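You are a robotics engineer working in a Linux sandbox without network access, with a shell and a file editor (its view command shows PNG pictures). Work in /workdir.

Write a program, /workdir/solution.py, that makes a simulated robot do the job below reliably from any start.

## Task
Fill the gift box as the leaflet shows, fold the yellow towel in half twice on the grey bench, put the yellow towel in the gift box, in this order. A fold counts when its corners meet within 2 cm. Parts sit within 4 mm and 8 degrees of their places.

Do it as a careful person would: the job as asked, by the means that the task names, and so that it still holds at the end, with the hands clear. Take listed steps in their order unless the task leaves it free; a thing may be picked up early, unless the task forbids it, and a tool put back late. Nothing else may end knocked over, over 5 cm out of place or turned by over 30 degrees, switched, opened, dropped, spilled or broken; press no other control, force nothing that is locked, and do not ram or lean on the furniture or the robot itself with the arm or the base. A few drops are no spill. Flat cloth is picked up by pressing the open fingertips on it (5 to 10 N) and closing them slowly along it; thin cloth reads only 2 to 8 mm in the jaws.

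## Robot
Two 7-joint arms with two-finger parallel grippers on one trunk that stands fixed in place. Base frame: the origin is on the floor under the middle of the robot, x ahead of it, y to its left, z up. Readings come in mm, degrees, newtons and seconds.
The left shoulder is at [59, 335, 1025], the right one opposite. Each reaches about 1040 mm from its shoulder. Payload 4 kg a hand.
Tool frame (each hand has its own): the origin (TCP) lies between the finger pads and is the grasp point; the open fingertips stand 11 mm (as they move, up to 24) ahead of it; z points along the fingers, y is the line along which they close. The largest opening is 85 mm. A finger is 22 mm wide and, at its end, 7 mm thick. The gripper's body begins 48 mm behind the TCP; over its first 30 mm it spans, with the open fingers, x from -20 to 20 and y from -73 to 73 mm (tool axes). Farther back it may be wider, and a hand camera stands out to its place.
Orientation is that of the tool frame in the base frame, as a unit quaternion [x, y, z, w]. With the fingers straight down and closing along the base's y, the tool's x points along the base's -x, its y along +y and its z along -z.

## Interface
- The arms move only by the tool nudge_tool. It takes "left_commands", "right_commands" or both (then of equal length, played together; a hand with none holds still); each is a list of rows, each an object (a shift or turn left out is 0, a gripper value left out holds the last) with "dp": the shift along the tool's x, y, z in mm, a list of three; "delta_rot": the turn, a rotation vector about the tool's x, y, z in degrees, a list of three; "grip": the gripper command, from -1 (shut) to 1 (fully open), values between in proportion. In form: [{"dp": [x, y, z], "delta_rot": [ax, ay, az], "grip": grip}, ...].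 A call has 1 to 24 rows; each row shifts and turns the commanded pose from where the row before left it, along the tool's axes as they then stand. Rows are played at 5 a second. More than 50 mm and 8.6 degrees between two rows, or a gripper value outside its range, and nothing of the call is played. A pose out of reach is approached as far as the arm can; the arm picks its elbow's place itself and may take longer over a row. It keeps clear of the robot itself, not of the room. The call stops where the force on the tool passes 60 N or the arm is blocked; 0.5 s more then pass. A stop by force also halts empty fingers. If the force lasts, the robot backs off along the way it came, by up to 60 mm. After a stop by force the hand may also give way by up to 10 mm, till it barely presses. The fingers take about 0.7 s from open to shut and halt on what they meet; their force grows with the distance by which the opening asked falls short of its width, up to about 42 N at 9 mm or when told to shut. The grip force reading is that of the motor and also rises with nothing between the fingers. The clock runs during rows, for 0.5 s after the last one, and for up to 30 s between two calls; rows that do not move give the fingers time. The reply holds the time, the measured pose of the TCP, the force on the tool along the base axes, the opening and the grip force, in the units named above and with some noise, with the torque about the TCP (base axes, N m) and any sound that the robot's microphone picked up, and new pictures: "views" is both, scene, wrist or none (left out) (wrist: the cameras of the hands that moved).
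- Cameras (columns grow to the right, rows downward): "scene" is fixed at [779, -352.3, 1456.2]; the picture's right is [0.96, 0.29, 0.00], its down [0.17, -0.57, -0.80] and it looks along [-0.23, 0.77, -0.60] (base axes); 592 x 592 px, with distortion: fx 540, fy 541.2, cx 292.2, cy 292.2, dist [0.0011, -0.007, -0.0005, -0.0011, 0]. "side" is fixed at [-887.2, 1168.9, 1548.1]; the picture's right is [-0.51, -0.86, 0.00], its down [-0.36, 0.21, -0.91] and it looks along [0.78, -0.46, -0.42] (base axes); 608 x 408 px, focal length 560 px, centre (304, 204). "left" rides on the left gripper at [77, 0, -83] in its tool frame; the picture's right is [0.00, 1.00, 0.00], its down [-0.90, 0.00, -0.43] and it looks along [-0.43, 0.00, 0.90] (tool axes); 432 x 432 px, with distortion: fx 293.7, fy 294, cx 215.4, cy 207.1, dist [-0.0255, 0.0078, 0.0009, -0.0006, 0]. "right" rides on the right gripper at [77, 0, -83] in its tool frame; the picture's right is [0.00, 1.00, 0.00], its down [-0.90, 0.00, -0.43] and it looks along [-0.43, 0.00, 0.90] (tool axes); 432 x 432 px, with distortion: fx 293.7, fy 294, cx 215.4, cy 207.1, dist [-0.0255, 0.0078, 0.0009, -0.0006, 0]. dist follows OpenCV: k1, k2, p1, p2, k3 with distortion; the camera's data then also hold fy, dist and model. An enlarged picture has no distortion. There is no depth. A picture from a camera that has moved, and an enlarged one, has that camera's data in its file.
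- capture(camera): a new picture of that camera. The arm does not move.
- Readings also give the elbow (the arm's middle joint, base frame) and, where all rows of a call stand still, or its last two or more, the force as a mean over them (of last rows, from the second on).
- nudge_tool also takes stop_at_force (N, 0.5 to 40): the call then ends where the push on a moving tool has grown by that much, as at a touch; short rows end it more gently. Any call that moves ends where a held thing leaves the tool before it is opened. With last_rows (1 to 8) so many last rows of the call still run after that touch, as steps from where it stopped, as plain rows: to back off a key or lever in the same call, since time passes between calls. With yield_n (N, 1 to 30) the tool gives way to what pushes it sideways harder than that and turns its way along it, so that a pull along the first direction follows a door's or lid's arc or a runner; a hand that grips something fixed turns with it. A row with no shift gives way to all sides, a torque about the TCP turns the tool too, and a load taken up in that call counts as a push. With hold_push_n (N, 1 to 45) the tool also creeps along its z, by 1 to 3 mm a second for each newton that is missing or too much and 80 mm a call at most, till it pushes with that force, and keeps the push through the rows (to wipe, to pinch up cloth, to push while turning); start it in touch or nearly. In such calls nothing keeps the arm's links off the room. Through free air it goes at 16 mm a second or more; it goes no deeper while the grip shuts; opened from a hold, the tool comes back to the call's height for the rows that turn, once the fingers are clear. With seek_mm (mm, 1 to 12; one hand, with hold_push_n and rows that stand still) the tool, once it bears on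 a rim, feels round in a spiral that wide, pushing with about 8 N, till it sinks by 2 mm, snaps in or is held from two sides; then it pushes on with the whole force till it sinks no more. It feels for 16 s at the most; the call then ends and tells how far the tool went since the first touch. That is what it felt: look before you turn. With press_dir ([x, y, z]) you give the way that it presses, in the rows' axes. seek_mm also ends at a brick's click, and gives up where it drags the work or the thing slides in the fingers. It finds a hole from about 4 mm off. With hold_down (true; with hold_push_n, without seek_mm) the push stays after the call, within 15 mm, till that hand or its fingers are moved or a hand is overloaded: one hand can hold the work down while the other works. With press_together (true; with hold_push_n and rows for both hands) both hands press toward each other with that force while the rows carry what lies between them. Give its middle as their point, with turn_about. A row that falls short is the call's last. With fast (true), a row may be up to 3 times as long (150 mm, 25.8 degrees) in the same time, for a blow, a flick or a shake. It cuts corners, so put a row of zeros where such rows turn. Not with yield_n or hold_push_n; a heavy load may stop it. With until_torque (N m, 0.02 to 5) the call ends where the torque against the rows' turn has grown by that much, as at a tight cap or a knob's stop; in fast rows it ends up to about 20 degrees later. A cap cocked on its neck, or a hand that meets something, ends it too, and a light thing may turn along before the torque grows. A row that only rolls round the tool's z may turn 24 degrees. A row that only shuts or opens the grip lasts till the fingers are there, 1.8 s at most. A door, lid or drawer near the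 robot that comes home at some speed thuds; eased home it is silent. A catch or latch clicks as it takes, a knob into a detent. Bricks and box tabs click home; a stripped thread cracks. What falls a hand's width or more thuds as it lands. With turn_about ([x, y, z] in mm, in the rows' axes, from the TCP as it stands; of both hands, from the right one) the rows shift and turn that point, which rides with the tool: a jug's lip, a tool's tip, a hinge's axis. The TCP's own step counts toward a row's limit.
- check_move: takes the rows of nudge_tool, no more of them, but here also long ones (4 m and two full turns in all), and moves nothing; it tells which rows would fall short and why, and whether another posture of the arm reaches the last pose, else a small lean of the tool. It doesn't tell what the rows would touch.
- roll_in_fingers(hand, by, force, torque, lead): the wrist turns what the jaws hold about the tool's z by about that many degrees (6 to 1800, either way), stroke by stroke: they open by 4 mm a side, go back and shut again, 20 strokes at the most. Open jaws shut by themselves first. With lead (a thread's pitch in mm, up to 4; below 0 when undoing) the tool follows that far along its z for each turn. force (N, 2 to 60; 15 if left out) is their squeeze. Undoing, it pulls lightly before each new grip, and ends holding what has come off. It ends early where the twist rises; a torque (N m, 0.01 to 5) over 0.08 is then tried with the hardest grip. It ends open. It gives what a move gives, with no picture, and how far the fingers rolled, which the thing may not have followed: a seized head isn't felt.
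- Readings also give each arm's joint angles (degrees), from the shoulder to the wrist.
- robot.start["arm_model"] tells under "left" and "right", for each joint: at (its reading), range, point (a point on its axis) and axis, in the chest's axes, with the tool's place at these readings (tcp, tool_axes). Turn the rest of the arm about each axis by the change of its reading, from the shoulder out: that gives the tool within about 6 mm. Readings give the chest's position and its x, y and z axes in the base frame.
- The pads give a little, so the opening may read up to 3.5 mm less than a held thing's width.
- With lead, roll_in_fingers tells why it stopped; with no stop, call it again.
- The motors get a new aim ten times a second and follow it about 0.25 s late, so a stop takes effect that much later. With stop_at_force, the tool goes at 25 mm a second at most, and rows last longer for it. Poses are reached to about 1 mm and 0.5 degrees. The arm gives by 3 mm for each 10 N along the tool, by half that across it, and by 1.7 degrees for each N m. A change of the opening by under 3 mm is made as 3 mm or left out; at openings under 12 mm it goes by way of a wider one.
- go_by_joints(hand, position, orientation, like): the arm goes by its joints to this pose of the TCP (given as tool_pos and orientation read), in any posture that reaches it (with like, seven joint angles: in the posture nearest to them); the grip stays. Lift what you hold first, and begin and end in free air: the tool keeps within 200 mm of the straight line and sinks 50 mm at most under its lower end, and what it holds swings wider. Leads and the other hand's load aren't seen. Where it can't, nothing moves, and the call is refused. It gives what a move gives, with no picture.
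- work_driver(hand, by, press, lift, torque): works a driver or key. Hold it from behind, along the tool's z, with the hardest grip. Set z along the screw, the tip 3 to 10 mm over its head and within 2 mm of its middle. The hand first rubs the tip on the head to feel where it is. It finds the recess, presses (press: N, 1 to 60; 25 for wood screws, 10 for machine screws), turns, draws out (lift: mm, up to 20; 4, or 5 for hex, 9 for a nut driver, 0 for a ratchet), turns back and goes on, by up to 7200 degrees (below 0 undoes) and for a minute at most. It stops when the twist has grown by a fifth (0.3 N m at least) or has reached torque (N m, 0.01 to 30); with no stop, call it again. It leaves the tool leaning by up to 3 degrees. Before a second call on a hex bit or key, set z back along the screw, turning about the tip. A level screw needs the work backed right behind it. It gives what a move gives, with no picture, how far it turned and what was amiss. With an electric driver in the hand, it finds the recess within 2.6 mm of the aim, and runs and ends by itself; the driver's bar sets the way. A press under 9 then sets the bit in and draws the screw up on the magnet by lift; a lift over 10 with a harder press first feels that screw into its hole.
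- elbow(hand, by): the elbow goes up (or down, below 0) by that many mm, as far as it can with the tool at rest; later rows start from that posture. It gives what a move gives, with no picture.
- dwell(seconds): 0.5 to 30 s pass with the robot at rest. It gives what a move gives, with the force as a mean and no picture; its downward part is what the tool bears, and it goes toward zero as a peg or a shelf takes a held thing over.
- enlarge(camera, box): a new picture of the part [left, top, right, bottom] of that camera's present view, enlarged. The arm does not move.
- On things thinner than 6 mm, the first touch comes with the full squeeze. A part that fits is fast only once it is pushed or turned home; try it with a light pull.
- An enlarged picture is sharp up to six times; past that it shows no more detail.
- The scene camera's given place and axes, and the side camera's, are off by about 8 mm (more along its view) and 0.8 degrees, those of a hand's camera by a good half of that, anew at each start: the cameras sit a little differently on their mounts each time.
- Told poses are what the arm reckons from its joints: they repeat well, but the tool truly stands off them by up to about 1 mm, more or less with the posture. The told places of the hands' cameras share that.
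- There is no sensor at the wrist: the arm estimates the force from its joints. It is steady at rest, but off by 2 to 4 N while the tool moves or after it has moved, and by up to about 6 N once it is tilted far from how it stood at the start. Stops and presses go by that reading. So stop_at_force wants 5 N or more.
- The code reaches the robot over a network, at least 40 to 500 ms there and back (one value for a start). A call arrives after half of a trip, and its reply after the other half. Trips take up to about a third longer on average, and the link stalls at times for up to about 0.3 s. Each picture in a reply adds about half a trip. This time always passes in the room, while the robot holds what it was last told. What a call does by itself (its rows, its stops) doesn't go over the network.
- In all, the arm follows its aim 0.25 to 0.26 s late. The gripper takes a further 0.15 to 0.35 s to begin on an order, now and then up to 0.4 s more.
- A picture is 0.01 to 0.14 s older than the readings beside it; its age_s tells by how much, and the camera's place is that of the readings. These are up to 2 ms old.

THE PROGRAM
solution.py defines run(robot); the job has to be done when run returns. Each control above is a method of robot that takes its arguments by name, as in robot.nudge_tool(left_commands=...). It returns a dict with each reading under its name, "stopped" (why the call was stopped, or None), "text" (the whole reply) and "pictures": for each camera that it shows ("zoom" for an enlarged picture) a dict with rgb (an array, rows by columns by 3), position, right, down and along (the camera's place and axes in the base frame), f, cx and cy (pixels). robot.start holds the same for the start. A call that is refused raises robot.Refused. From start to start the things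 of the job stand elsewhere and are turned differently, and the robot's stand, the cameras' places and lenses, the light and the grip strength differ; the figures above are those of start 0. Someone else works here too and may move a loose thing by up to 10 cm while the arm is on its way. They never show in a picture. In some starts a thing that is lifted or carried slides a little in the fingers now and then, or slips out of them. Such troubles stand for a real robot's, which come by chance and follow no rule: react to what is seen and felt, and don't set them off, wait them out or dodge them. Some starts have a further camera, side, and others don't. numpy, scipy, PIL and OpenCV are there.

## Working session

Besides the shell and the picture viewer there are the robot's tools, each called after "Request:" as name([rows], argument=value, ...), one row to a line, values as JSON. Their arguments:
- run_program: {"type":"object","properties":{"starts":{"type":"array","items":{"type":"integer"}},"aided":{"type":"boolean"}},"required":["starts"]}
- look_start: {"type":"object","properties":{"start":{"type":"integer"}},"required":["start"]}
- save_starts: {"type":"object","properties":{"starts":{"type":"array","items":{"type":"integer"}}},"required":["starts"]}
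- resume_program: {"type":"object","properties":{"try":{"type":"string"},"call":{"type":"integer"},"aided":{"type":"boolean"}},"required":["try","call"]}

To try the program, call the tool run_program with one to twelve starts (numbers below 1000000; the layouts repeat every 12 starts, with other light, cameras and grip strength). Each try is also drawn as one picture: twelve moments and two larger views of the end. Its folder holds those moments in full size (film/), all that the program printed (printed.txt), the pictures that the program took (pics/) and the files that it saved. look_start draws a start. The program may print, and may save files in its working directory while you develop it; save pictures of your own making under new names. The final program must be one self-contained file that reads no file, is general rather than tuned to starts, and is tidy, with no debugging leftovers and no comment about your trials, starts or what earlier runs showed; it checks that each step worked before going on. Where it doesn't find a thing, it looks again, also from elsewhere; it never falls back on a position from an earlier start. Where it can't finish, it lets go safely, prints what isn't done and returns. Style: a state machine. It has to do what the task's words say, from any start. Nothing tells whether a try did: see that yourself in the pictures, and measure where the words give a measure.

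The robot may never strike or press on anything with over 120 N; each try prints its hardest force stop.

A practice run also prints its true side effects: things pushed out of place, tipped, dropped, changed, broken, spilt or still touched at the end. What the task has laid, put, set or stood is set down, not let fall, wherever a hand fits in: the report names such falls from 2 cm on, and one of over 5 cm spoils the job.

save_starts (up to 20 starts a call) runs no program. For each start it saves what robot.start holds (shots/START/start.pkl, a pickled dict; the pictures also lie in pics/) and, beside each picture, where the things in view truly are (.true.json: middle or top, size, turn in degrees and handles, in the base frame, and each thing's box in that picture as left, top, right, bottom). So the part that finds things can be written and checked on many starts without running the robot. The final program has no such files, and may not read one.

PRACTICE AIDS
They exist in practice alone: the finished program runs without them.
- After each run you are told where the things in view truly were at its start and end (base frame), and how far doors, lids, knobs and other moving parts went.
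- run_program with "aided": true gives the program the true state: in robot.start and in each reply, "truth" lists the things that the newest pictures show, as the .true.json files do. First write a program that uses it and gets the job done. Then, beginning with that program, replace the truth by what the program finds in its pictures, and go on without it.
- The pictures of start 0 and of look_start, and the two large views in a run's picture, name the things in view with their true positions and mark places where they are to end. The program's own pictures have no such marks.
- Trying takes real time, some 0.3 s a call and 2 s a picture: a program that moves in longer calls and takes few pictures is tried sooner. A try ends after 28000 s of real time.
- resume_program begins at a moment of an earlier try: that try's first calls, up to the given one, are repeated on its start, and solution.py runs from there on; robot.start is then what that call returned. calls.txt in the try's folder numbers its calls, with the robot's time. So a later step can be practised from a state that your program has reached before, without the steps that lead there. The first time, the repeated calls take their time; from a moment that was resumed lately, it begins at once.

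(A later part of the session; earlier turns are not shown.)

View /workdir/v/a.png

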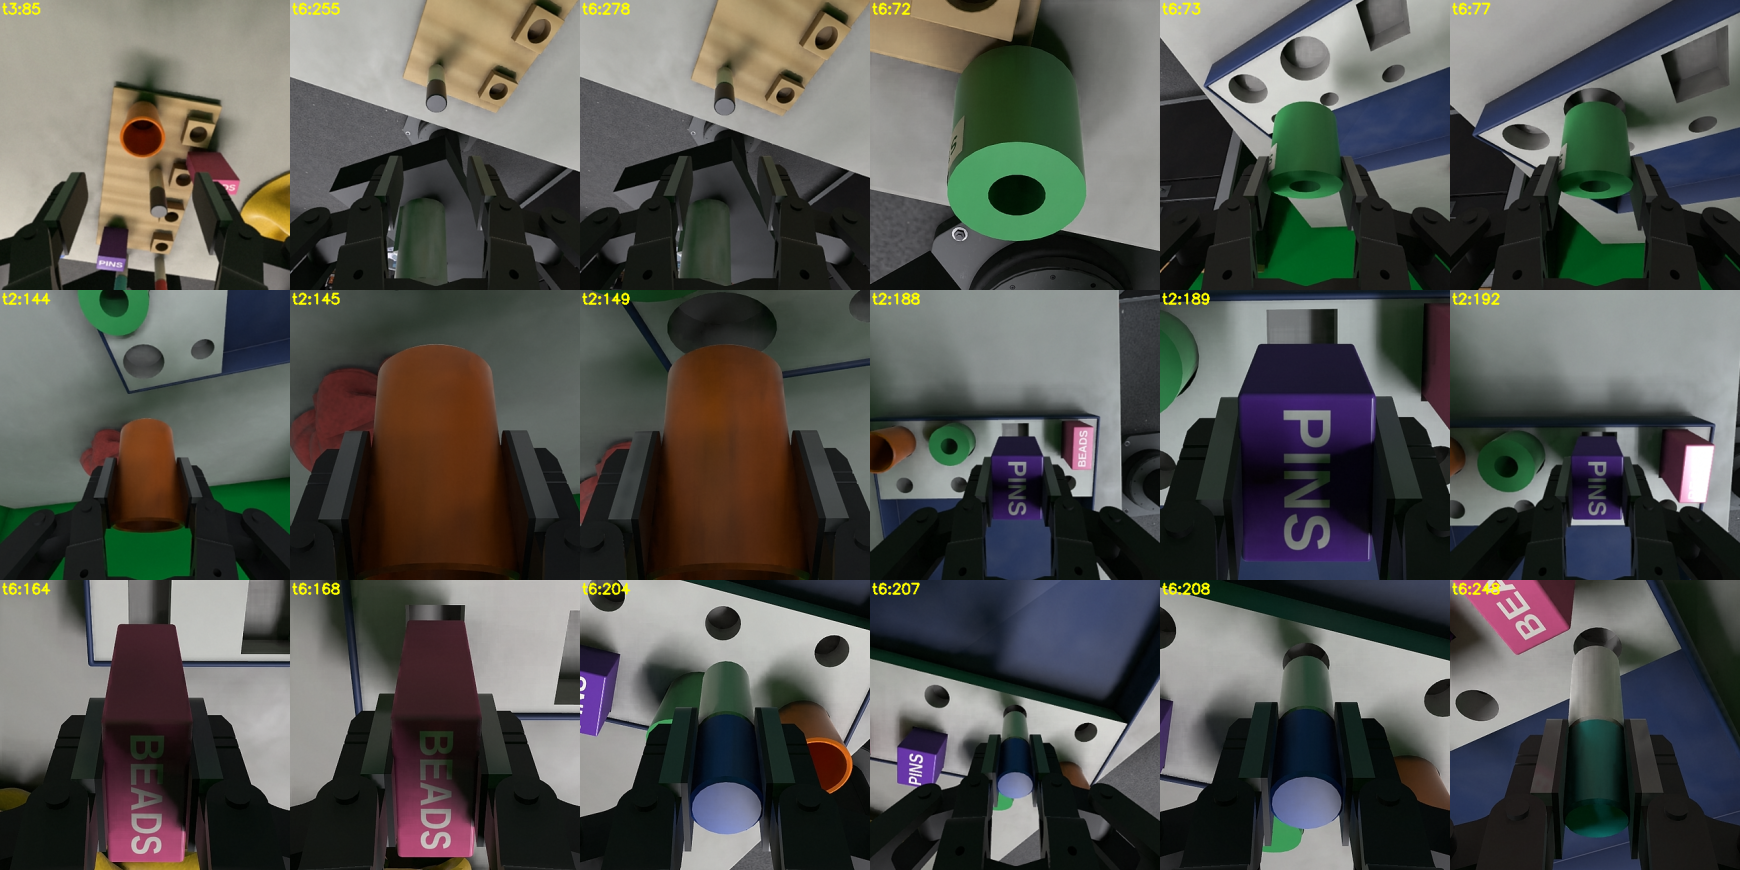

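```bash
cd /workdir/dev; cat m_geo.py m_kin.py m_rig.py
```

```text
import functools
import math

import cv2
import numpy as np
from scipy import ndimage, optimize
from scipy.spatial.transform import Rotation

UP = np.array([0.0, 0.0, 1.0])


# ---------------------------------------------------------------- geometry

def norm(v):
    return float(np.linalg.norm(v))


def unit(v):
    v = np.asarray(v, float)
    return v / (np.linalg.norm(v, axis=-1, keepdims=True) + 1e-12)


def level(v):
    """The horizontal part of a vector."""
    return np.array([v[0], v[1], 0.0])


def at_height(p, z):
    return np.array([p[0], p[1], z], float)


def heading(deg):
    return np.array([math.cos(math.radians(deg)), math.sin(math.radians(deg)), 0.0])


def azimuth(v):
    return math.degrees(math.atan2(v[1], v[0]))


def wrap(deg):
    return (deg + 180.0) % 360.0 - 180.0


def from_rotvec(rad):
    return cv2.Rodrigues(np.asarray(rad, float))[0]


def to_rotvec(R):
    return Rotation.from_matrix(R).as_rotvec()


def turn(axis, deg):
    return from_rotvec(unit(axis) * math.radians(deg))


def angle_between(a, b):
    return math.degrees(math.acos(np.clip(unit(a) @ unit(b), -1, 1)))


def turn_between(Ra, Rb):
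    return math.degrees(math.acos(np.clip((np.trace(Ra.T @ Rb) - 1) / 2, -1, 1)))


def frame(z, x):
    """The axes (as columns) with this z and with x as near as can be to the given one."""
    z = unit(z)
    x = unit(np.asarray(x, float) - z * (z @ x))
    return np.column_stack([x, np.cross(z, x), z])


def tool_down(camera_side, lean=0.0, towards=None):
    """Fingers down, the camera on the side with this azimuth; the fingers then lean by `lean` degrees."""
    R = frame(-UP, heading(camera_side))
    return turn(np.cross(heading(camera_side if towards is None else towards), UP), lean) @ R


class Pose:
    """A rigid placement: a position in mm and axes as columns."""

    def __init__(self, p, R=None):
        self.p = np.array(p, float)
        self.R = np.eye(3) if R is None else np.array(R, float)

    def __mul__(self, other):
        return Pose(self.p + self.R @ other.p, self.R @ other.R)

    def inverse(self):
        return Pose(-self.R.T @ self.p, self.R.T)

    def apply(self, points):
        return np.asarray(points, float) @ self.R.T + self.p

    def local(self, points):
        return (np.asarray(points, float) - self.p) @ self.R

    def shifted(self, d):
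        return Pose(self.p + d, self.R)

    def backed(self, mm):
        return Pose(self.p - mm * self.R[:, 2], self.R)

    def nudged(self, x):
        """Shifted by x[:3] (mm) and turned about its own origin by x[3:] (rad), in the outer axes."""
        return Pose(self.p + x[:3], from_rotvec(x[3:6]) @ self.R)

    def towards(self, other, t):
        return Pose(self.p + t * (other.p - self.p), self.R @ from_rotvec(t * to_rotvec(self.R.T @ other.R)))


# ---------------------------------------------------------------- arm kinematics

def turns_about(axis, rad):
    """A stack of rotation matrices about the y (1) or z (2) axis."""
    c, s = np.cos(rad), np.sin(rad)
    i, j = (0, 1) if axis == 2 else (2, 0)
    R = np.zeros(np.shape(rad) + (3, 3))
    R[..., axis, axis] = 1
    R[..., i, i], R[..., i, j], R[..., j, i], R[..., j, j] = c, -s, s, c
    return R


class Kinematics:
    """The arm as a ball shoulder, an elbow and a ball wrist; good to a few degrees."""

    SWIVELS = np.radians(np.arange(-80, 81, 10))

    def __init__(self, model, chest):
        point, axis, tcp = chest.apply(model["point"]), np.array(model["axis"]) @ chest.R.T, chest.apply(model["tcp"])
        self.facing = chest.R
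        self.shoulder = at_height(point[0], point[1][2])
        self.upper, self.fore = norm(point[3] - self.shoulder), norm(point[5] - point[3])
        self.hand = norm(tcp - point[5])
        self.sign = np.ones(7)
        self.sign[0::2] = np.sign([axis[0][2], axis[2] @ (point[3] - point[1]),
                                   axis[4] @ (point[5] - point[3]), axis[6] @ (tcp - point[5])])
        self.low, self.high = np.array(model["range"], float).T

    def span(self, pose):
        """How far the wrist is from the shoulder."""
        return norm(pose.backed(self.hand).p - self.shoulder)

    def postures(self, pose):
        """Joint angles, elbow places and swivel angles of the postures that reach the pose."""
        wrist = pose.p - self.hand * pose.R[:, 2]
        span = norm(wrist - self.shoulder)
        if not 230 < span < self.upper + self.fore - 8:
            return np.zeros((0, 7)), np.zeros((0, 3)), np.zeros(0)
        line = (wrist - self.shoulder) / span
        above = unit(UP - line * line[2])
        along = (span ** 2 + self.upper ** 2 - self.fore ** 2) / (2 * span)
        out = np.outer(np.cos(self.SWIVELS), above) + np.outer(np.sin(self.SWIVELS), np.cross(line, above))
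        elbow = self.shoulder + along * line + math.sqrt(self.upper ** 2 - along ** 2) * out
        a, b = unit(elbow - self.shoulder) @ self.facing, unit(wrist - elbow) @ self.facing
        found = []
        for back in (1, -1):
            q1, q2 = np.arctan2(back * a[:, 1], back * a[:, 0]), back * np.arccos(a[:, 2])
            R = turns_about(2, q1) @ turns_about(1, q2)
            f = np.einsum("nji,nj->ni", R, b)
            q3, q4 = np.arctan2(f[:, 1], f[:, 0]), np.arccos(f[:, 2])
            R = R @ turns_about(2, q3) @ turns_about(1, q4)
            W = R.transpose(0, 2, 1) @ self.facing.T @ (pose.R * [-1, -1, 1])
            for flip in (1, -1):
                q5 = np.arctan2(flip * W[:, 1, 2], flip * W[:, 0, 2])
                q6 = flip * np.arccos(np.clip(W[:, 2, 2], -1, 1))
                q7 = np.arctan2(flip * W[:, 2, 1], -flip * W[:, 2, 0])
                found.append(np.degrees(np.column_stack([q1, q2, q3, q4, q5, q6, q7])) * self.sign)
        return np.vstack(found), np.tile(elbow, (4, 1)), np.tile(np.degrees(self.SWIVELS), 4)

    def slack(self, q):
        return np.minimum(q - self.low, self.high - q).min(axis=-1)

    def strain(self, q, swivel):
        """Low for postures with the elbow up and the joints far from their ends."""
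        return (np.abs(swivel) * 0.5 + 0.15 * np.abs(q[:, 2]) + 0.1 * np.abs(q[:, 4]) + 0.05 * np.abs(q[:, 6])
                + 3 * np.maximum(0, 18 - self.slack(q)))

    def follow(self, poses, near=None, bound=False):
        """The best unbroken run of postures through the poses, as (strain, joint angles); None if there is none.

        It begins preferably near the given joint angles or, if `bound`, right at them."""
        cost = runs = None
        for pose in poses:
            q, elbow, swivel = self.postures(pose)
            ok = (self.slack(q) > 2) & (elbow[:, 2] > self.shoulder[2] - 60)
            if not ok.any():
                return None
            q, own = q[ok], self.strain(q[ok], swivel[ok]) / len(poses)
            if runs is None:
                jump = 0.0 if near is None else np.abs(q - near).max(axis=1)
                cost = own + np.where(bound & (jump > 35), np.inf, 0.3 * jump)
                runs = q[:, None]
                continue
            jump = np.abs(q[:, None] - runs[None, :, -1]).max(axis=2)
            total = cost[None] + np.where(jump < 50, 0.1 * jump, np.inf)
            best = total.argmin(axis=1)
            cost = total.min(axis=1) + own
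            runs = np.concatenate([runs[best], q[:, None]], axis=1)
        return (float(cost.min()), runs[cost.argmin()]) if np.isfinite(cost.min()) else None

    def skeleton(self, q):
        """The shoulder, elbow and wrist, and the tool's pose, at these joint angles."""
        R, points = self.facing, [self.shoulder]
        for i, a in enumerate(np.radians(np.asarray(q) * self.sign)):
            R = R @ turns_about(1 if i % 2 else 2, a)
            if i % 2:
                points.append(points[-1] + R[:, 2] * (self.upper, self.fore, self.hand)[i // 2])
        return np.array(points[:3]), Pose(points[3], R * [-1, -1, 1])


# ---------------------------------------------------------------- cameras

class View:
    """One picture, freed of its distortion, with its camera; an enlarged one knows the whole picture it is part of."""

    def __init__(self, picture, camera, base, mount, tool=None, whole=None, opening=85.0):
        self.camera, self.mount, self.whole, self.opening, self.cache = camera, mount, whole, opening, {}
        axes = np.column_stack([picture["right"], picture["down"], picture["along"]])
        self.told = base * Pose(picture["position"], Rotation.from_matrix(axes).as_matrix())
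        self.tool = Pose(tool.p, self.told.R @ HAND_CAMERA.R.T) if tool else None
        if tool:
            self.told = self.tool * HAND_CAMERA
        self.f = np.array([picture["f"], picture.get("fy", picture["f"])], float)
        self.c = np.array([picture["cx"], picture["cy"]], float)
        self.rgb = np.ascontiguousarray(picture["rgb"])
        self.size = np.array(self.rgb.shape[1::-1])
        if np.any(picture.get("dist", 0)):
            K = np.array([[self.f[0], 0, self.c[0]], [0, self.f[1], self.c[1]], [0, 0, 1]])
            maps = cv2.initUndistortRectifyMap(K, np.array(picture["dist"], float), None, K, self.rgb.shape[1::-1], cv2.CV_32FC1)
            self.rgb = cv2.remap(self.rgb, *maps, cv2.INTER_CUBIC, borderMode=cv2.BORDER_REPLICATE)

    @property
    def pose(self):
        return self.told * Pose(self.mount[:3], from_rotvec(self.mount[3:]))

    def project(self, points, pose=None):
        q = (pose or self.pose).local(points)
        return q[..., :2] / np.maximum(q[..., 2:], 1.0) * self.f + self.c

    def rays(self, pixels):
        n = (np.asarray(pixels, float) - self.c) / self.f
        return unit(np.concatenate([n, np.ones(n.shape[:-1] + (1,))], axis=-1) @ self.pose.R.T)

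    def on_level(self, pixels, z):
        rays, eye = self.rays(pixels), self.pose.p
        return eye + rays * ((z - eye[2]) / np.minimum(rays[..., 2], -1e-3))[..., None]

    def inside(self, pixels, margin=0.0):
        return ((pixels >= margin) & (pixels <= self.size - 1 - margin)).all(axis=-1)

    def pixels_per_mm(self, point):
        return self.f[0] / max(self.pose.local(point)[2], 1.0)


# ---------------------------------------------------------------- the robot

class Trouble(Exception):
    """A step did not work; the message says what was seen or felt."""


class Arm:
    def __init__(self, rig, name):
        self.rig, self.name = rig, name
        self.kin = Kinematics(rig.robot.start["arm_model"][name], rig.base * Pose(rig.readings["chest position"]))
        self.opening = 85.0

    def read(self, what):
        return np.array(self.rig.readings[f"{self.name}_{what}"], float)

    @property
    def pose(self):
        return self.rig.base * Pose(self.read("tool_pos"), Rotation.from_quat(self.read("orientation")).as_matrix())

    def misses(self, pose):
        return norm(self.pose.p - pose.p) > 22 or turn_between(self.pose.R, pose.R) > 6

    @property
    def joints(self):
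        return self.read("joint angles")

    @property
    def width(self):
        return float(self.read("width"))

    @property
    def force(self):
        return self.rig.base.R @ self.read("force")


class Rig:
    """The robot's controls in the bench's frame: x along its front edge, y away from the robot, z up from its top."""

    def __init__(self, robot, bench):
        self.robot, self.readings, self.base = robot, dict(robot.start), bench.inverse()
        self.left, self.right = Arm(self, "left"), Arm(self, "right")
        self.mounts = {name: np.zeros(6) for name in ("left", "right", "scene", "side")}
        self.lenses = {name: View(p, name, self.base, self.mounts[name]) for name, p in robot.start["pictures"].items()}

    def call(self, control, **arguments):
        reply = getattr(self.robot, control)(**arguments)
        self.readings.update(reply)
        return reply

    def rows(self, paths, speed, spin):
        """Rows that take each arm through its poses, all arms in step; also the pose after each row."""
        rows, poses = {arm: [] for arm in paths}, {arm: [arm.pose] for arm in paths}
        for goals in zip(*paths.values()):
            legs = {arm: (poses[arm][-1], goal) for arm, goal in zip(paths, goals)}
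            count = max(max(norm(b.p - a.p) * 5 / speed, turn_between(a.R, b.R) * 5 / spin) for a, b in legs.values())
            count = max(1, math.ceil(count - 1e-6))
            for arm, (a, b) in legs.items():
                for i in range(count):
                    poses[arm].append(a.towards(b, (i + 1) / count) if i + 1 < count else b)
                    step = poses[arm][-2].inverse() * poses[arm][-1]
                    rows[arm].append({"dp": step.p.tolist(), "delta_rot": np.degrees(to_rotvec(step.R)).tolist()})
        return rows, poses

    def move(self, paths, speed=240.0, spin=41.0, opening=None, **options):
        """Moves the arms along straight legs ({arm: [poses]}, mm/s, deg/s); returns why it stopped, or None."""
        rows, poses = self.rows(paths, speed, spin)
        if opening is not None:
            for arm in paths:
                rows[arm][0]["grip"], arm.opening = grip_command(opening), opening
        total = len(next(iter(rows.values())))
        size = math.ceil(total / math.ceil(total / 24))
        for i in range(0, total, size):
            reply = self.call("nudge_tool", **{f"{a.name}_commands": rows[a][i:i + size] for a in paths}, **options)
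            due = {arm: poses[arm][min(i + size, total)] for arm in paths}
            if not reply["stopped"] and any(arm.misses(due[arm]) for arm in paths):
                self.call("dwell", seconds=1.0)
            if reply["stopped"] or any(arm.misses(due[arm]) for arm in paths):
                return reply["stopped"] or "fell short"
        return None

    def swing(self, arm, pose, like):
        """Goes to a pose in free air by the joints."""
        told = self.base.inverse() * pose
        return self.call("go_by_joints", hand=arm.name, position=told.p.tolist(),
                         orientation=Rotation.from_matrix(told.R).as_quat().tolist(), like=[float(a) for a in like])["stopped"]

    def go(self, paths, **options):
        """A move that has to come to its end."""
        why = self.move(paths, **options)
        if why:
            raise Trouble(f"a move was cut short ({why})")

    def travel(self, arm, goal, then=(), opening=None):
        """Goes through free air to the goal, in a posture from which the poses after it can be followed."""
        ahead = densely([goal, *then])
        best = arm.kin.follow(ahead, arm.joints)
        if best is None:
            raise Trouble(f"the {arm.name} arm cannot reach the place")
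        straight = arm.kin.follow(densely([arm.pose, goal]) + ahead[1:], arm.joints, bound=True)
        if straight and np.abs(straight[1][-1] - best[1][-1]).max() < 60:
            if not self.move({arm: [goal]}, opening=opening):
                return
        best = arm.kin.follow(densely([aloft(goal), goal]) + ahead[1:], arm.joints) or best
        if arm.pose.p[2] < SAFE_HEIGHT - 5:
            self.move({arm: [aloft(arm.pose)]})
        if self.swing(arm, aloft(goal), best[1][0]):
            raise Trouble(f"the {arm.name} arm was stopped on its way")
        self.go({arm: [goal]}, opening=opening)

    def grip(self, arms, *openings, **options):
        """Sets the fingers to each of the openings in turn."""
        rows = [{"grip": grip_command(mm)} for mm in openings]
        for arm in arms:
            arm.opening = openings[-1]
        return self.call("nudge_tool", **{f"{arm.name}_commands": rows for arm in arms}, **options)["stopped"]

    def view(self, picture, camera, whole=None):
        arm = getattr(self, camera, None)
        return View(picture, camera, self.base, self.mounts[camera], arm and arm.pose, whole, arm and arm.width)

    def look(self, camera, steady=False):
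        """A new picture; with `steady` the arm first comes fully to rest."""
        if steady:
            self.call("dwell", seconds=0.5)
        self.lenses[camera] = self.view(self.call("capture", camera=camera)["pictures"][camera], camera)
        return self.lenses[camera]

    def look_at(self, camera, point, radius):
        """An enlarged picture of the ball with this centre and radius, within the camera's last picture."""
        whole = self.lenses[camera]
        side = float(np.clip(2 * radius * whole.pixels_per_mm(point), whole.size.min() / 6, whole.size.min()))
        corner = np.clip(whole.project(point) - side / 2, 0, whole.size - side)
        picture = self.call("enlarge", camera=camera, box=[int(v) for v in (*corner, *(corner + side))])["pictures"]["zoom"]
        return self.view(picture, camera, whole)


HAND_CAMERA = Pose([76.8, 0.0, -83.0], frame([-0.4305, 0.0, 0.9026], [0.0, 1.0, 0.0]))


SAFE_HEIGHT = 230.0


def aloft(pose):
    """The pose drawn back and up to where the arm may swing freely."""
    way = unit(UP - pose.R[:, 2])
    return pose.shifted(way * max(0.0, SAFE_HEIGHT - pose.p[2]) / way[2])


def viewpoint(arm, target, side, tilt, distance):
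    """The pose from which the hand's camera, on that side and tilted outward, has the target above the fingers."""
    about = np.cross(level(target - arm.kin.shoulder), UP)
    for lean in sorted(range(-70, 71, 2), key=abs):
        R = turn(about, lean) @ tool_down(side, -tilt)
        pose = Pose(target - R @ HAND_CAMERA.apply(distance * unit([0, -0.15, 1])), R)
        if 300 < arm.kin.span(pose) < 695:
            return pose
    raise Trouble(f"the {arm.name} arm cannot get a view of the place")


def densely(poses):
    """The path through the poses, in steps that the arm's postures can be followed along."""
    path = [poses[0]]
    for a, b in zip(poses, poses[1:]):
        count = math.ceil(max(norm(b.p - a.p) / 70, turn_between(a.R, b.R) / 18, 0.5))
        path += [a.towards(b, (i + 1) / count) for i in range(count)]
    return path


def grip_command(mm):
    return float(np.clip(mm / 42.5 - 1, -1, 1))
```

```bash
cd /workdir/dev; cat m_col.py m_box.py m_hand.py m_plan.py
```

```text
# ---------------------------------------------------------------- colours

GREY = 150.0
# Hue, its leeway, and the least chroma (as a share of the bench's brightness) and saturation of each colour.
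COLOURS = {"green": (126, 30, 0.15, 0.2), "orange": (21, 9.5, 0.2, 0.58), "pink": (334, 17, 0.2, 0.17), "purple": (268, 22, 0.1, 0.15),
           "blue": (224, 14, 0.14, 0.25), "red": (2, 12, 0.22, 0.33), "teal": (174, 26, 0.15, 0.25),
           "wood": (36, 6.5, 0.15, 0.24), "navy": (224, 16, 0.07, 0.3)}


def cached(function):
    def lookup(view, *key):
        if (function, *key) not in view.cache:
            view.cache[(function, *key)] = function(view, *key)
        return view.cache[(function, *key)]
    return lookup


def ramp(excess, width):
    return np.clip(0.5 + excess / width, 0, 1).astype(np.float32)


def sample(image, pixels):
    """The image's values at these places; zero outside it."""
    pixels = np.asarray(pixels, np.float32)
    flat = pixels.reshape(-1, pixels.shape[-2], 2)
    return cv2.remap(image, flat, None, cv2.INTER_LINEAR).reshape(pixels.shape[:-1] + image.shape[2:])


@cached
def balanced(view):
    """The picture as floats, with the colour cast taken out and the bench's grey at a fixed brightness."""
    rgb = cv2.GaussianBlur(view.rgb, (0, 0), 0.7).astype(np.float32)
    if view.whole:
        grid = np.stack(np.meshgrid(*(np.arange(8, n - 8, 6) for n in view.size)), axis=-1)
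        there = sample(balanced(view.whole), view.whole.project(view.pose.p + 1e4 * view.rays(grid)))
        return rgb * (there.mean(axis=(0, 1)) / sample(rgb, grid).mean(axis=(0, 1))).astype(np.float32)
    total = rgb.sum(axis=2) + 20
    grey = rgb[(np.ptp(rgb, axis=2) / total < 0.07) & (total > 200) & (rgb.max(axis=2) < 250)]
    if len(grey) < 500:
        return rgb
    return rgb / np.median(grey / grey.mean(axis=1, keepdims=True), axis=0) * np.float32(GREY / np.percentile(grey.mean(axis=1), 65))


@cached
def shades(view):
    """Hue, saturation and brightness."""
    return cv2.split(cv2.cvtColor(balanced(view).astype(np.float32) / GREY, cv2.COLOR_RGB2HSV))


@cached
def tint(view, name):
    """From 0 to 1: how surely each pixel has the named colour."""
    hue, saturation, value = shades(view)
    if name == "black":
        r, g, b = cv2.split(balanced(view) / GREY)
        return np.minimum.reduce([ramp(0.44 - value, 0.12), ramp(0.12 - saturation * value, 0.05), ramp(0.03 - g + (r + b) / 2, 0.02)])
    if name == "white":
        return np.minimum(ramp(value - 1.12, 0.15), ramp(0.16 - saturation, 0.08))
    middle, leeway, chroma, least = COLOURS[name]
    return np.minimum.reduce([ramp(leeway - np.abs(wrap(hue - middle)), 4), ramp(saturation * value - chroma, 0.05), ramp(saturation - least, 0.08)])


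def flat_matches(view, image, z, template, count=1, step=4.0):
    """The poses at which a flat pattern, template(x, y), best matches the image laid on the level z; best first."""
    reach = view.on_level(view.c, z)[:2] + np.array([[-560.0], [560.0]])
    x, y = np.meshgrid(*(np.arange(low, high, step) for low, high in reach.T))
    plan = sample(image, view.project(np.stack([x, y, np.full_like(x, z)], axis=-1)))
    u, v = np.meshgrid(*[np.arange(-220.0, 221.0, step)] * 2)
    found = []
    for yaw in range(0, 360, 4):
        c, s, _ = heading(yaw)
        score = cv2.matchTemplate(plan, template(c * u + s * v, c * v - s * u).astype(np.float32), cv2.TM_CCORR)
        _, best, _, corner = cv2.minMaxLoc(score)
        found.append((best * step ** 2, Pose([*(reach[0] + 220 + step * np.array(corner)), 0.0], turn(UP, yaw))))
    scores = np.array([score for score, _ in found])
    peaks = [match for match, top in zip(found, ndimage.maximum_filter1d(scores, 9, mode="wrap")) if match[0] == top]
    return sorted(peaks, key=lambda match: -match[0])[:count]


# ---------------------------------------------------------------- seeing the gift box

BOX = np.array([290.0, 270.0, 36.0])
INSERT_TOP, INSERT_EDGE = 34.0, -43.8
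# Each part's pocket in the box's frame: x, y and its length and width (or diameter), as the leaflet shows them.
POCKETS = {"pink": (-117.6, 102.3, 45.6, 21.6), "purple": (-117.6, 36.8, 41.6, 31.6),
           "green": (-117.6, -32.8, 44.5), "orange": (-117.6, -101.3, 39.5),
           "teal": (-62.15, 101.3, 20.4), "black": (-62.15, 33.8, 20.4), "blue": (-62.15, -33.8, 20.4), "red": (-62.15, -101.3, 20.4)}


def insert_edges():
    """Points on the edges of the insert's top, the way to their dark side, and how far each can be trusted."""
    edges = []
    for x, y, *size in POCKETS.values():
        middle = np.array([x, y, INSERT_TOP])
        if len(size) == 1:
            edges += [(middle + heading(a) * size[0] / 2, -heading(a), 1.0) for a in range(0, 360, 15)]
            continue
        for k in range(4):
            out, half = size[k % 2] / 2, size[1 - k % 2] / 2 - 3
            edges += [(middle + heading(90 * k) * out + heading(90 * k + 90) * t, -heading(90 * k), 1.0) for t in np.linspace(-half, half, 7)]
    for y in np.linspace(-125, 125, 30):
        edges += [([INSERT_EDGE, y, INSERT_TOP], heading(0), 1.0), ([-142.9, y, INSERT_TOP], heading(180), 0.1)]
    for x in np.linspace(-135, -50, 12):
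        edges += [([x, 133.0, INSERT_TOP], heading(90), 0.1), ([x, -133.0, INSERT_TOP], heading(-90), 0.1)]
    return [np.array(column) for column in zip(*edges)]


EDGE_POINTS, EDGE_WAYS, EDGE_TRUST = insert_edges()


def edge_hits(view, box, reach):
    """Where the picture steps from light to dark near each of the insert's edge points, and which of them are clear."""
    points, ways = box.apply(EDGE_POINTS), EDGE_WAYS @ box.R.T
    t, step = np.linspace(-reach - 2, reach + 2, 45, retstep=True)
    pixels = view.project(points[:, None] + t[:, None] * ways[:, None])
    colour = sample(balanced(view), pixels)
    grey, rows = colour.mean(axis=2), np.arange(len(points))
    fall = -ndimage.gaussian_filter1d(grey, 0.5 / step, axis=1, order=1) / step
    i = fall[:, 2:-2].argmax(axis=1) + 2
    a, b, c = fall[rows, i - 1], fall[rows, i], fall[rows, i + 1]
    shift = t[i] + step * np.clip((a - c) / (2 * (a - 2 * b + c) - 1e-6), -1, 1)
    light = colour[rows, np.maximum(i - int(1.5 / step), 0)]
    clear = (b > 4) & view.inside(pixels, 2).all(axis=1) & (np.ptp(light, axis=1) < 0.2 * light.max(axis=1))
    clear &= light.mean(axis=1) > 0.65 * np.percentile(light.mean(axis=1), 80)
    return view.project(points + shift[:, None] * ways), clear


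def fit_box(views, box, hidden=None, calibrate=False, reaches=(8.0, 4.0, 2.0, 1.5)):
    """The box's pose from the insert's edges, and how many pocket edge points agree with it.

    With `calibrate` the camera's mount and the box's height are fitted too."""
    mount, spread = views[0].mount, np.array([4.0, 4.0, 4.0, 0.008, 0.008, 0.008])
    for reach in reaches:
        hits = [edge_hits(view, box, reach) for view in views]
        if hidden:
            hits = [(pixels, clear & ~hidden(view, box.apply(EDGE_POINTS))) for view, (pixels, clear) in zip(views, hits)]
        trust = np.concatenate([EDGE_TRUST[clear] for _, clear in hits])

        def moved(x):
            return box.nudged(np.array([x[0], x[1], x[3] if calibrate else 0.0, 0, 0, x[2] / 100]))

        def misses(x):
            if calibrate:
                mount[:] = x[4:] * spread
            pose = moved(x)
            return np.concatenate([((pose.local(view.on_level(pixels[clear], pose.p[2] + INSERT_TOP)) - EDGE_POINTS[clear])
                                    * EDGE_WAYS[clear]).sum(axis=1) for view, (pixels, clear) in zip(views, hits)])

        start = np.r_[np.zeros(4), mount / spread] if calibrate else np.zeros(3)
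        x = optimize.least_squares(lambda x: np.r_[misses(x) * np.sqrt(trust), 0.01 * x[:4], 0.2 * x[4:]], start,
                                   loss="cauchy", f_scale=reach / 5, ftol=1e-4).x
        agreeing = int(((np.abs(misses(x)) < 0.6) & (trust == 1)).sum())
        box = moved(x)
    return box, agreeing


def box_pattern(x, y):
    """What the box looks like from above, in the channels navy and light."""
    within = (np.abs(x) < BOX[0] / 2) & (np.abs(y) < BOX[1] / 2)
    around = (np.abs(x) < BOX[0] / 2 + 12) & (np.abs(y) < BOX[1] / 2 + 12) & ~within
    insert, pockets = within & (x < INSERT_EDGE), np.zeros(x.shape, bool)
    for px, py, *size in POCKETS.values():
        pockets |= (np.abs(x - px) < 0.45 * size[0]) & (np.abs(y - py) < 0.45 * size[-1])
    return np.dstack([0.5 * within - insert - 0.3 * around, insert - 3.0 * pockets - 0.5 * (around & (x < INSERT_EDGE))])


def find_box(view, hidden=None):
    """The box's pose from one picture with no earlier guess, or None."""
    image = np.dstack([2 * tint(view, "navy") - 1, np.clip((shades(view)[2] - 1.0) / 0.15, -1, 1)])
    fits = [fit_box([view], pose, hidden) for _, pose in flat_matches(view, image, INSERT_TOP, box_pattern, 3)]
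    box, agreeing = max(fits, key=lambda fit: fit[1])
    return box if agreeing > 60 else None


# ---------------------------------------------------------------- the hand's shape

def finger_reach(opening):
    """How far the fingertips stand ahead of the tool's origin."""
    return 24 - 13 * (opening / 85) ** 2.6


def finger_pieces(opening):
    """The corners of convex pieces that hold the fingers, their links and the palm, in the tool's frame."""
    w, reach = opening / 2, finger_reach(opening)
    sections = [(11, w, w + 7.5, reach), (11, w, w + 14, reach - 37), (14, w - 4, w + 32, reach - 46), (20, 8, max(w + 32, 62), -65), (20, 0, 66, -90)]
    rings = [np.array([[a * x, y, z] for a, y in ((-1, near), (1, near), (1, far), (-1, far))]) for x, near, far, z in sections]
    fingers = [np.vstack(pair) * [1, side, 1] for pair in zip(rings, rings[1:]) for side in (-1, 1)]
    return fingers + [Solid((40, 76, 42)).corners() - 69 * UP]


@functools.lru_cache(None)
def hand_points(opening):
    """Points all over the hand, its camera and the wrist, in the tool's frame."""
    def block(low, high, step):
        size = np.subtract(high, low)
        return Solid(size + step).skin(step)[0].clip(-size / 2, size / 2) + np.add(low, high) / 2

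    points = []
    for piece, step in zip(finger_pieces(opening), (5, 5, 8, 8, 11, 11, 12, 12)):
        a, b = piece[:4], piece[4:]
        for t in np.linspace(0, 1, 1 + math.ceil(abs(a[0, 2] - b[0, 2]) / step)):
            ring = a + t * (b - a)
            points += [np.linspace(p, q, math.ceil(norm(q - p) / step), endpoint=False) for p, q in zip(ring, np.roll(ring, 1, axis=0))]
    points += [block((-20, -38, -80), (20, 38, -48), 12), block((62, -18, -126), (102, 18, -78), 12), block((-56, -21, -130), (-30, 21, -86), 12),
               block((40, -47, -166), (82, 47, -128), 16), Solid((82, 82, 70), 82).skin(13)[0] - 113 * UP, Solid((92, 92, 200), 92).skin(22)[0] - 245 * UP]
    return np.vstack(points)


def clearance(points, obstacles, enough=12.0):
    """How near these points come to the bench or to any of the solids, up to `enough`."""
    gap = min(enough, points[:, 2].min() + 1.5)
    for solid, pose in obstacles:
        near = points[np.abs(points - pose.p).max(axis=1) < norm(solid.half) + gap]
        if len(near) and gap > 0:
            gap = min(gap, solid.distance(pose.local(near)).min())
    return gap


# ---------------------------------------------------------------- choosing a grasp

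POCKET_DEPTH = 20.0
CARRY_HEIGHT = 105.0


def seat(part):
    """Where the part sits when it is in, in the box's frame."""
    x, y, *_ = POCKETS[part.colour]
    return Pose([x, y, INSERT_TOP - POCKET_DEPTH + part.solid.half[2]])


def spun(deg):
    return Pose([0, 0, 0], turn(UP, deg))


class Grasp:
    """A way to hold a part: the pads, tilted about their closing line, reach `down` from its top and `past` its axis."""

    def __init__(self, part, across, tilt, down, past):
        half, (cos, sin, _) = part.solid.half, heading(abs(tilt))
        self.tilt, self.down, self.past = tilt, down, past
        self.width = 2 * (half[0] if across else half[1])
        R = turn([0, 1, 0], tilt) @ np.diag([-1.0, 1.0, -1.0])
        tips = np.array([math.copysign(past - 11 * cos, -tilt), 0.0, half[2] - down + 11 * sin])
        axis = Pose(tips, R).local(np.outer(np.arange(-half[2], half[2]), UP))
        self.contact = int(((np.abs(axis[:, 0]) < 10) & (axis[:, 2] < -1) & (axis[:, 2] > -37)).sum())
        self.tool = spun(90 * across) * Pose(tips, R).backed(finger_reach(self.width))
        self.cost = 0.03 * abs(tilt) + 0.15 * max(0, 24 - self.contact) + 0.02 * abs(down - 30) + 0.01 * self.width


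@functools.lru_cache(None)
def grasps(part):
    found = [Grasp(part, across, tilt, down, past) for across in ((0,) if part.solid.foot else (0, 1)) for tilt in range(-90, 91, 15)
             for down in (20, 25, 32, 42) if down < 1.4 * part.solid.half[2] for past in ((11,) if tilt == 0 else (7.5, 12, 16))]
    return sorted((grasp for grasp in found if grasp.contact >= 10), key=lambda grasp: grasp.cost)


class Reach:
    """The hand's way straight down to a part and up again: the pose below, the one above, and the opening."""

    def __init__(self, pose, opening, rise):
        closing = pose.R[:, 1]
        self.pose, self.opening, self.way = pose, opening, unit(UP - closing * closing[2])
        self.above = self.raised(35).shifted((rise - 35) * UP)

    def raised(self, mm):
        return self.pose.shifted(mm * self.way)

    def clearance(self, obstacles, gap):
        for pose in (self.pose, self.raised(14), self.raised(30), self.raised(52)):
            if gap > 1:
                gap = clearance(pose.apply(hand_points(self.opening)), obstacles, gap)
        return gap


def best_reach(arm, grasp, places, obstacles, margins, near=None):
    """The cheapest way to have the hand on a part at one of these places, as (cost, Reach, joint angles above it), or None."""
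    options = []
    for place, rise in places:
        reach = Reach(place * grasp.tool, 0, rise)
        pose = reach.pose
        if pose.R[2, 2] > -0.25 or abs(pose.R[2, 1]) > 0.45 or max(arm.kin.span(pose), arm.kin.span(reach.above)) > 712:
            continue
        gap = clearance(pose.apply(hand_points(round(grasp.width))[:200]), obstacles)
        run = gap > 2 and arm.kin.follow([reach.above, pose], near)
        if run:
            options.append((0.02 * run[0] + 2 * abs(pose.R[2, 1]), gap, pose, rise, run[1][0]))
    best = None
    for cost, gap, pose, rise, joints in sorted(options, key=lambda option: option[0]):
        for margin, extra in margins:
            if best is None or cost + extra + tightness(gap) < best[0]:
                reach = Reach(pose, round(grasp.width + 2 * margin), rise)
                total = cost + extra + tightness(reach.clearance(obstacles, gap))
                if total < (best[0] if best else np.inf):
                    best = total, reach, joints
    return best


def tightness(gap):
    return 0.1 * max(0.0, 7.0 - gap) ** 2 if gap > 2 else np.inf


def alike(part, pose):
    """The poses in which the part looks the same as in this one."""
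    return [pose * spun(a) for a in range(0, 360, 15 if part.solid.foot else 180)]


class Move:
    """A plan to take a part from one pose to another."""

    def __init__(self, cost, grasp, take, put):
        self.cost, self.grasp, self.take, self.put = cost, grasp, take, put


def plan_put(arm, part, grasp, goals, obstacles, near):
    return best_reach(arm, grasp, [(goal, CARRY_HEIGHT - lowest(part, goal)) for goal in goals], obstacles, ((4, 0.0),), near)


def plan_move(arm, part, start, goals, obstacles):
    """The best Move that takes the part from `start` to one of the goals, or None."""
    best, starts = None, [(pose, CARRY_HEIGHT - lowest(part, pose)) for pose in alike(part, start)]
    for grasp in grasps(part):
        if best and grasp.cost + 1.0 > best.cost:
            break
        take = best_reach(arm, grasp, starts, obstacles, ((11, 0.0), (7, 0.6), (4, 2.0)))
        put = take and plan_put(arm, part, grasp, goals, obstacles, take[2])
        if put and (best is None or grasp.cost + take[0] + put[0] < best.cost):
            best = Move(grasp.cost + take[0] + put[0], grasp, take[1], put[1])
    return best


def free_spots(near, obstacles, count=3):
    """Roomy places on the bench, well apart from each other."""
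    spots = np.array([[x, y, 10.0] for x in range(-400, 200, 20) for y in range(110, 310, 20)])
    room = np.min([solid.distance(pose.local(spots)) for solid, pose in obstacles], axis=0)
    spots = spots[np.argsort(0.08 * np.linalg.norm(spots - near, axis=1) - np.minimum(room, 80))]
    for _ in range(count):
        yield level(spots[0])
        spots = spots[np.linalg.norm(spots - spots[0], axis=1) > 90]


def plan_aside(arm, part, start, obstacles):
    """A Move to a free spot of the bench, with the part upright or else lying along the bench; None if there is none."""
    side = start.R[:, np.abs(start.R[2, :2]).argmax()]
    lying = frame(heading(0), UP) @ frame(UP, start.R.T @ side * np.sign(side[2] + 1e-6)).T
    for turns in ([turn(UP, a) for a in range(0, 360, 15)], [turn(UP, a) @ lying for a in (-30, 0, 30, 150, 180, 210)]):
        moves = []
        for spot in free_spots(start.p, obstacles):
            goals = [Pose(spot - lowest(part, Pose([0, 0, 0], R)) * UP, R) for R in turns]
            moves += filter(None, [plan_move(arm, part, start, goals, obstacles)])
            if moves and moves[-1].cost < 5.5:
                break
        if moves:
            return min(moves, key=lambda move: move.cost)
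    return None
```

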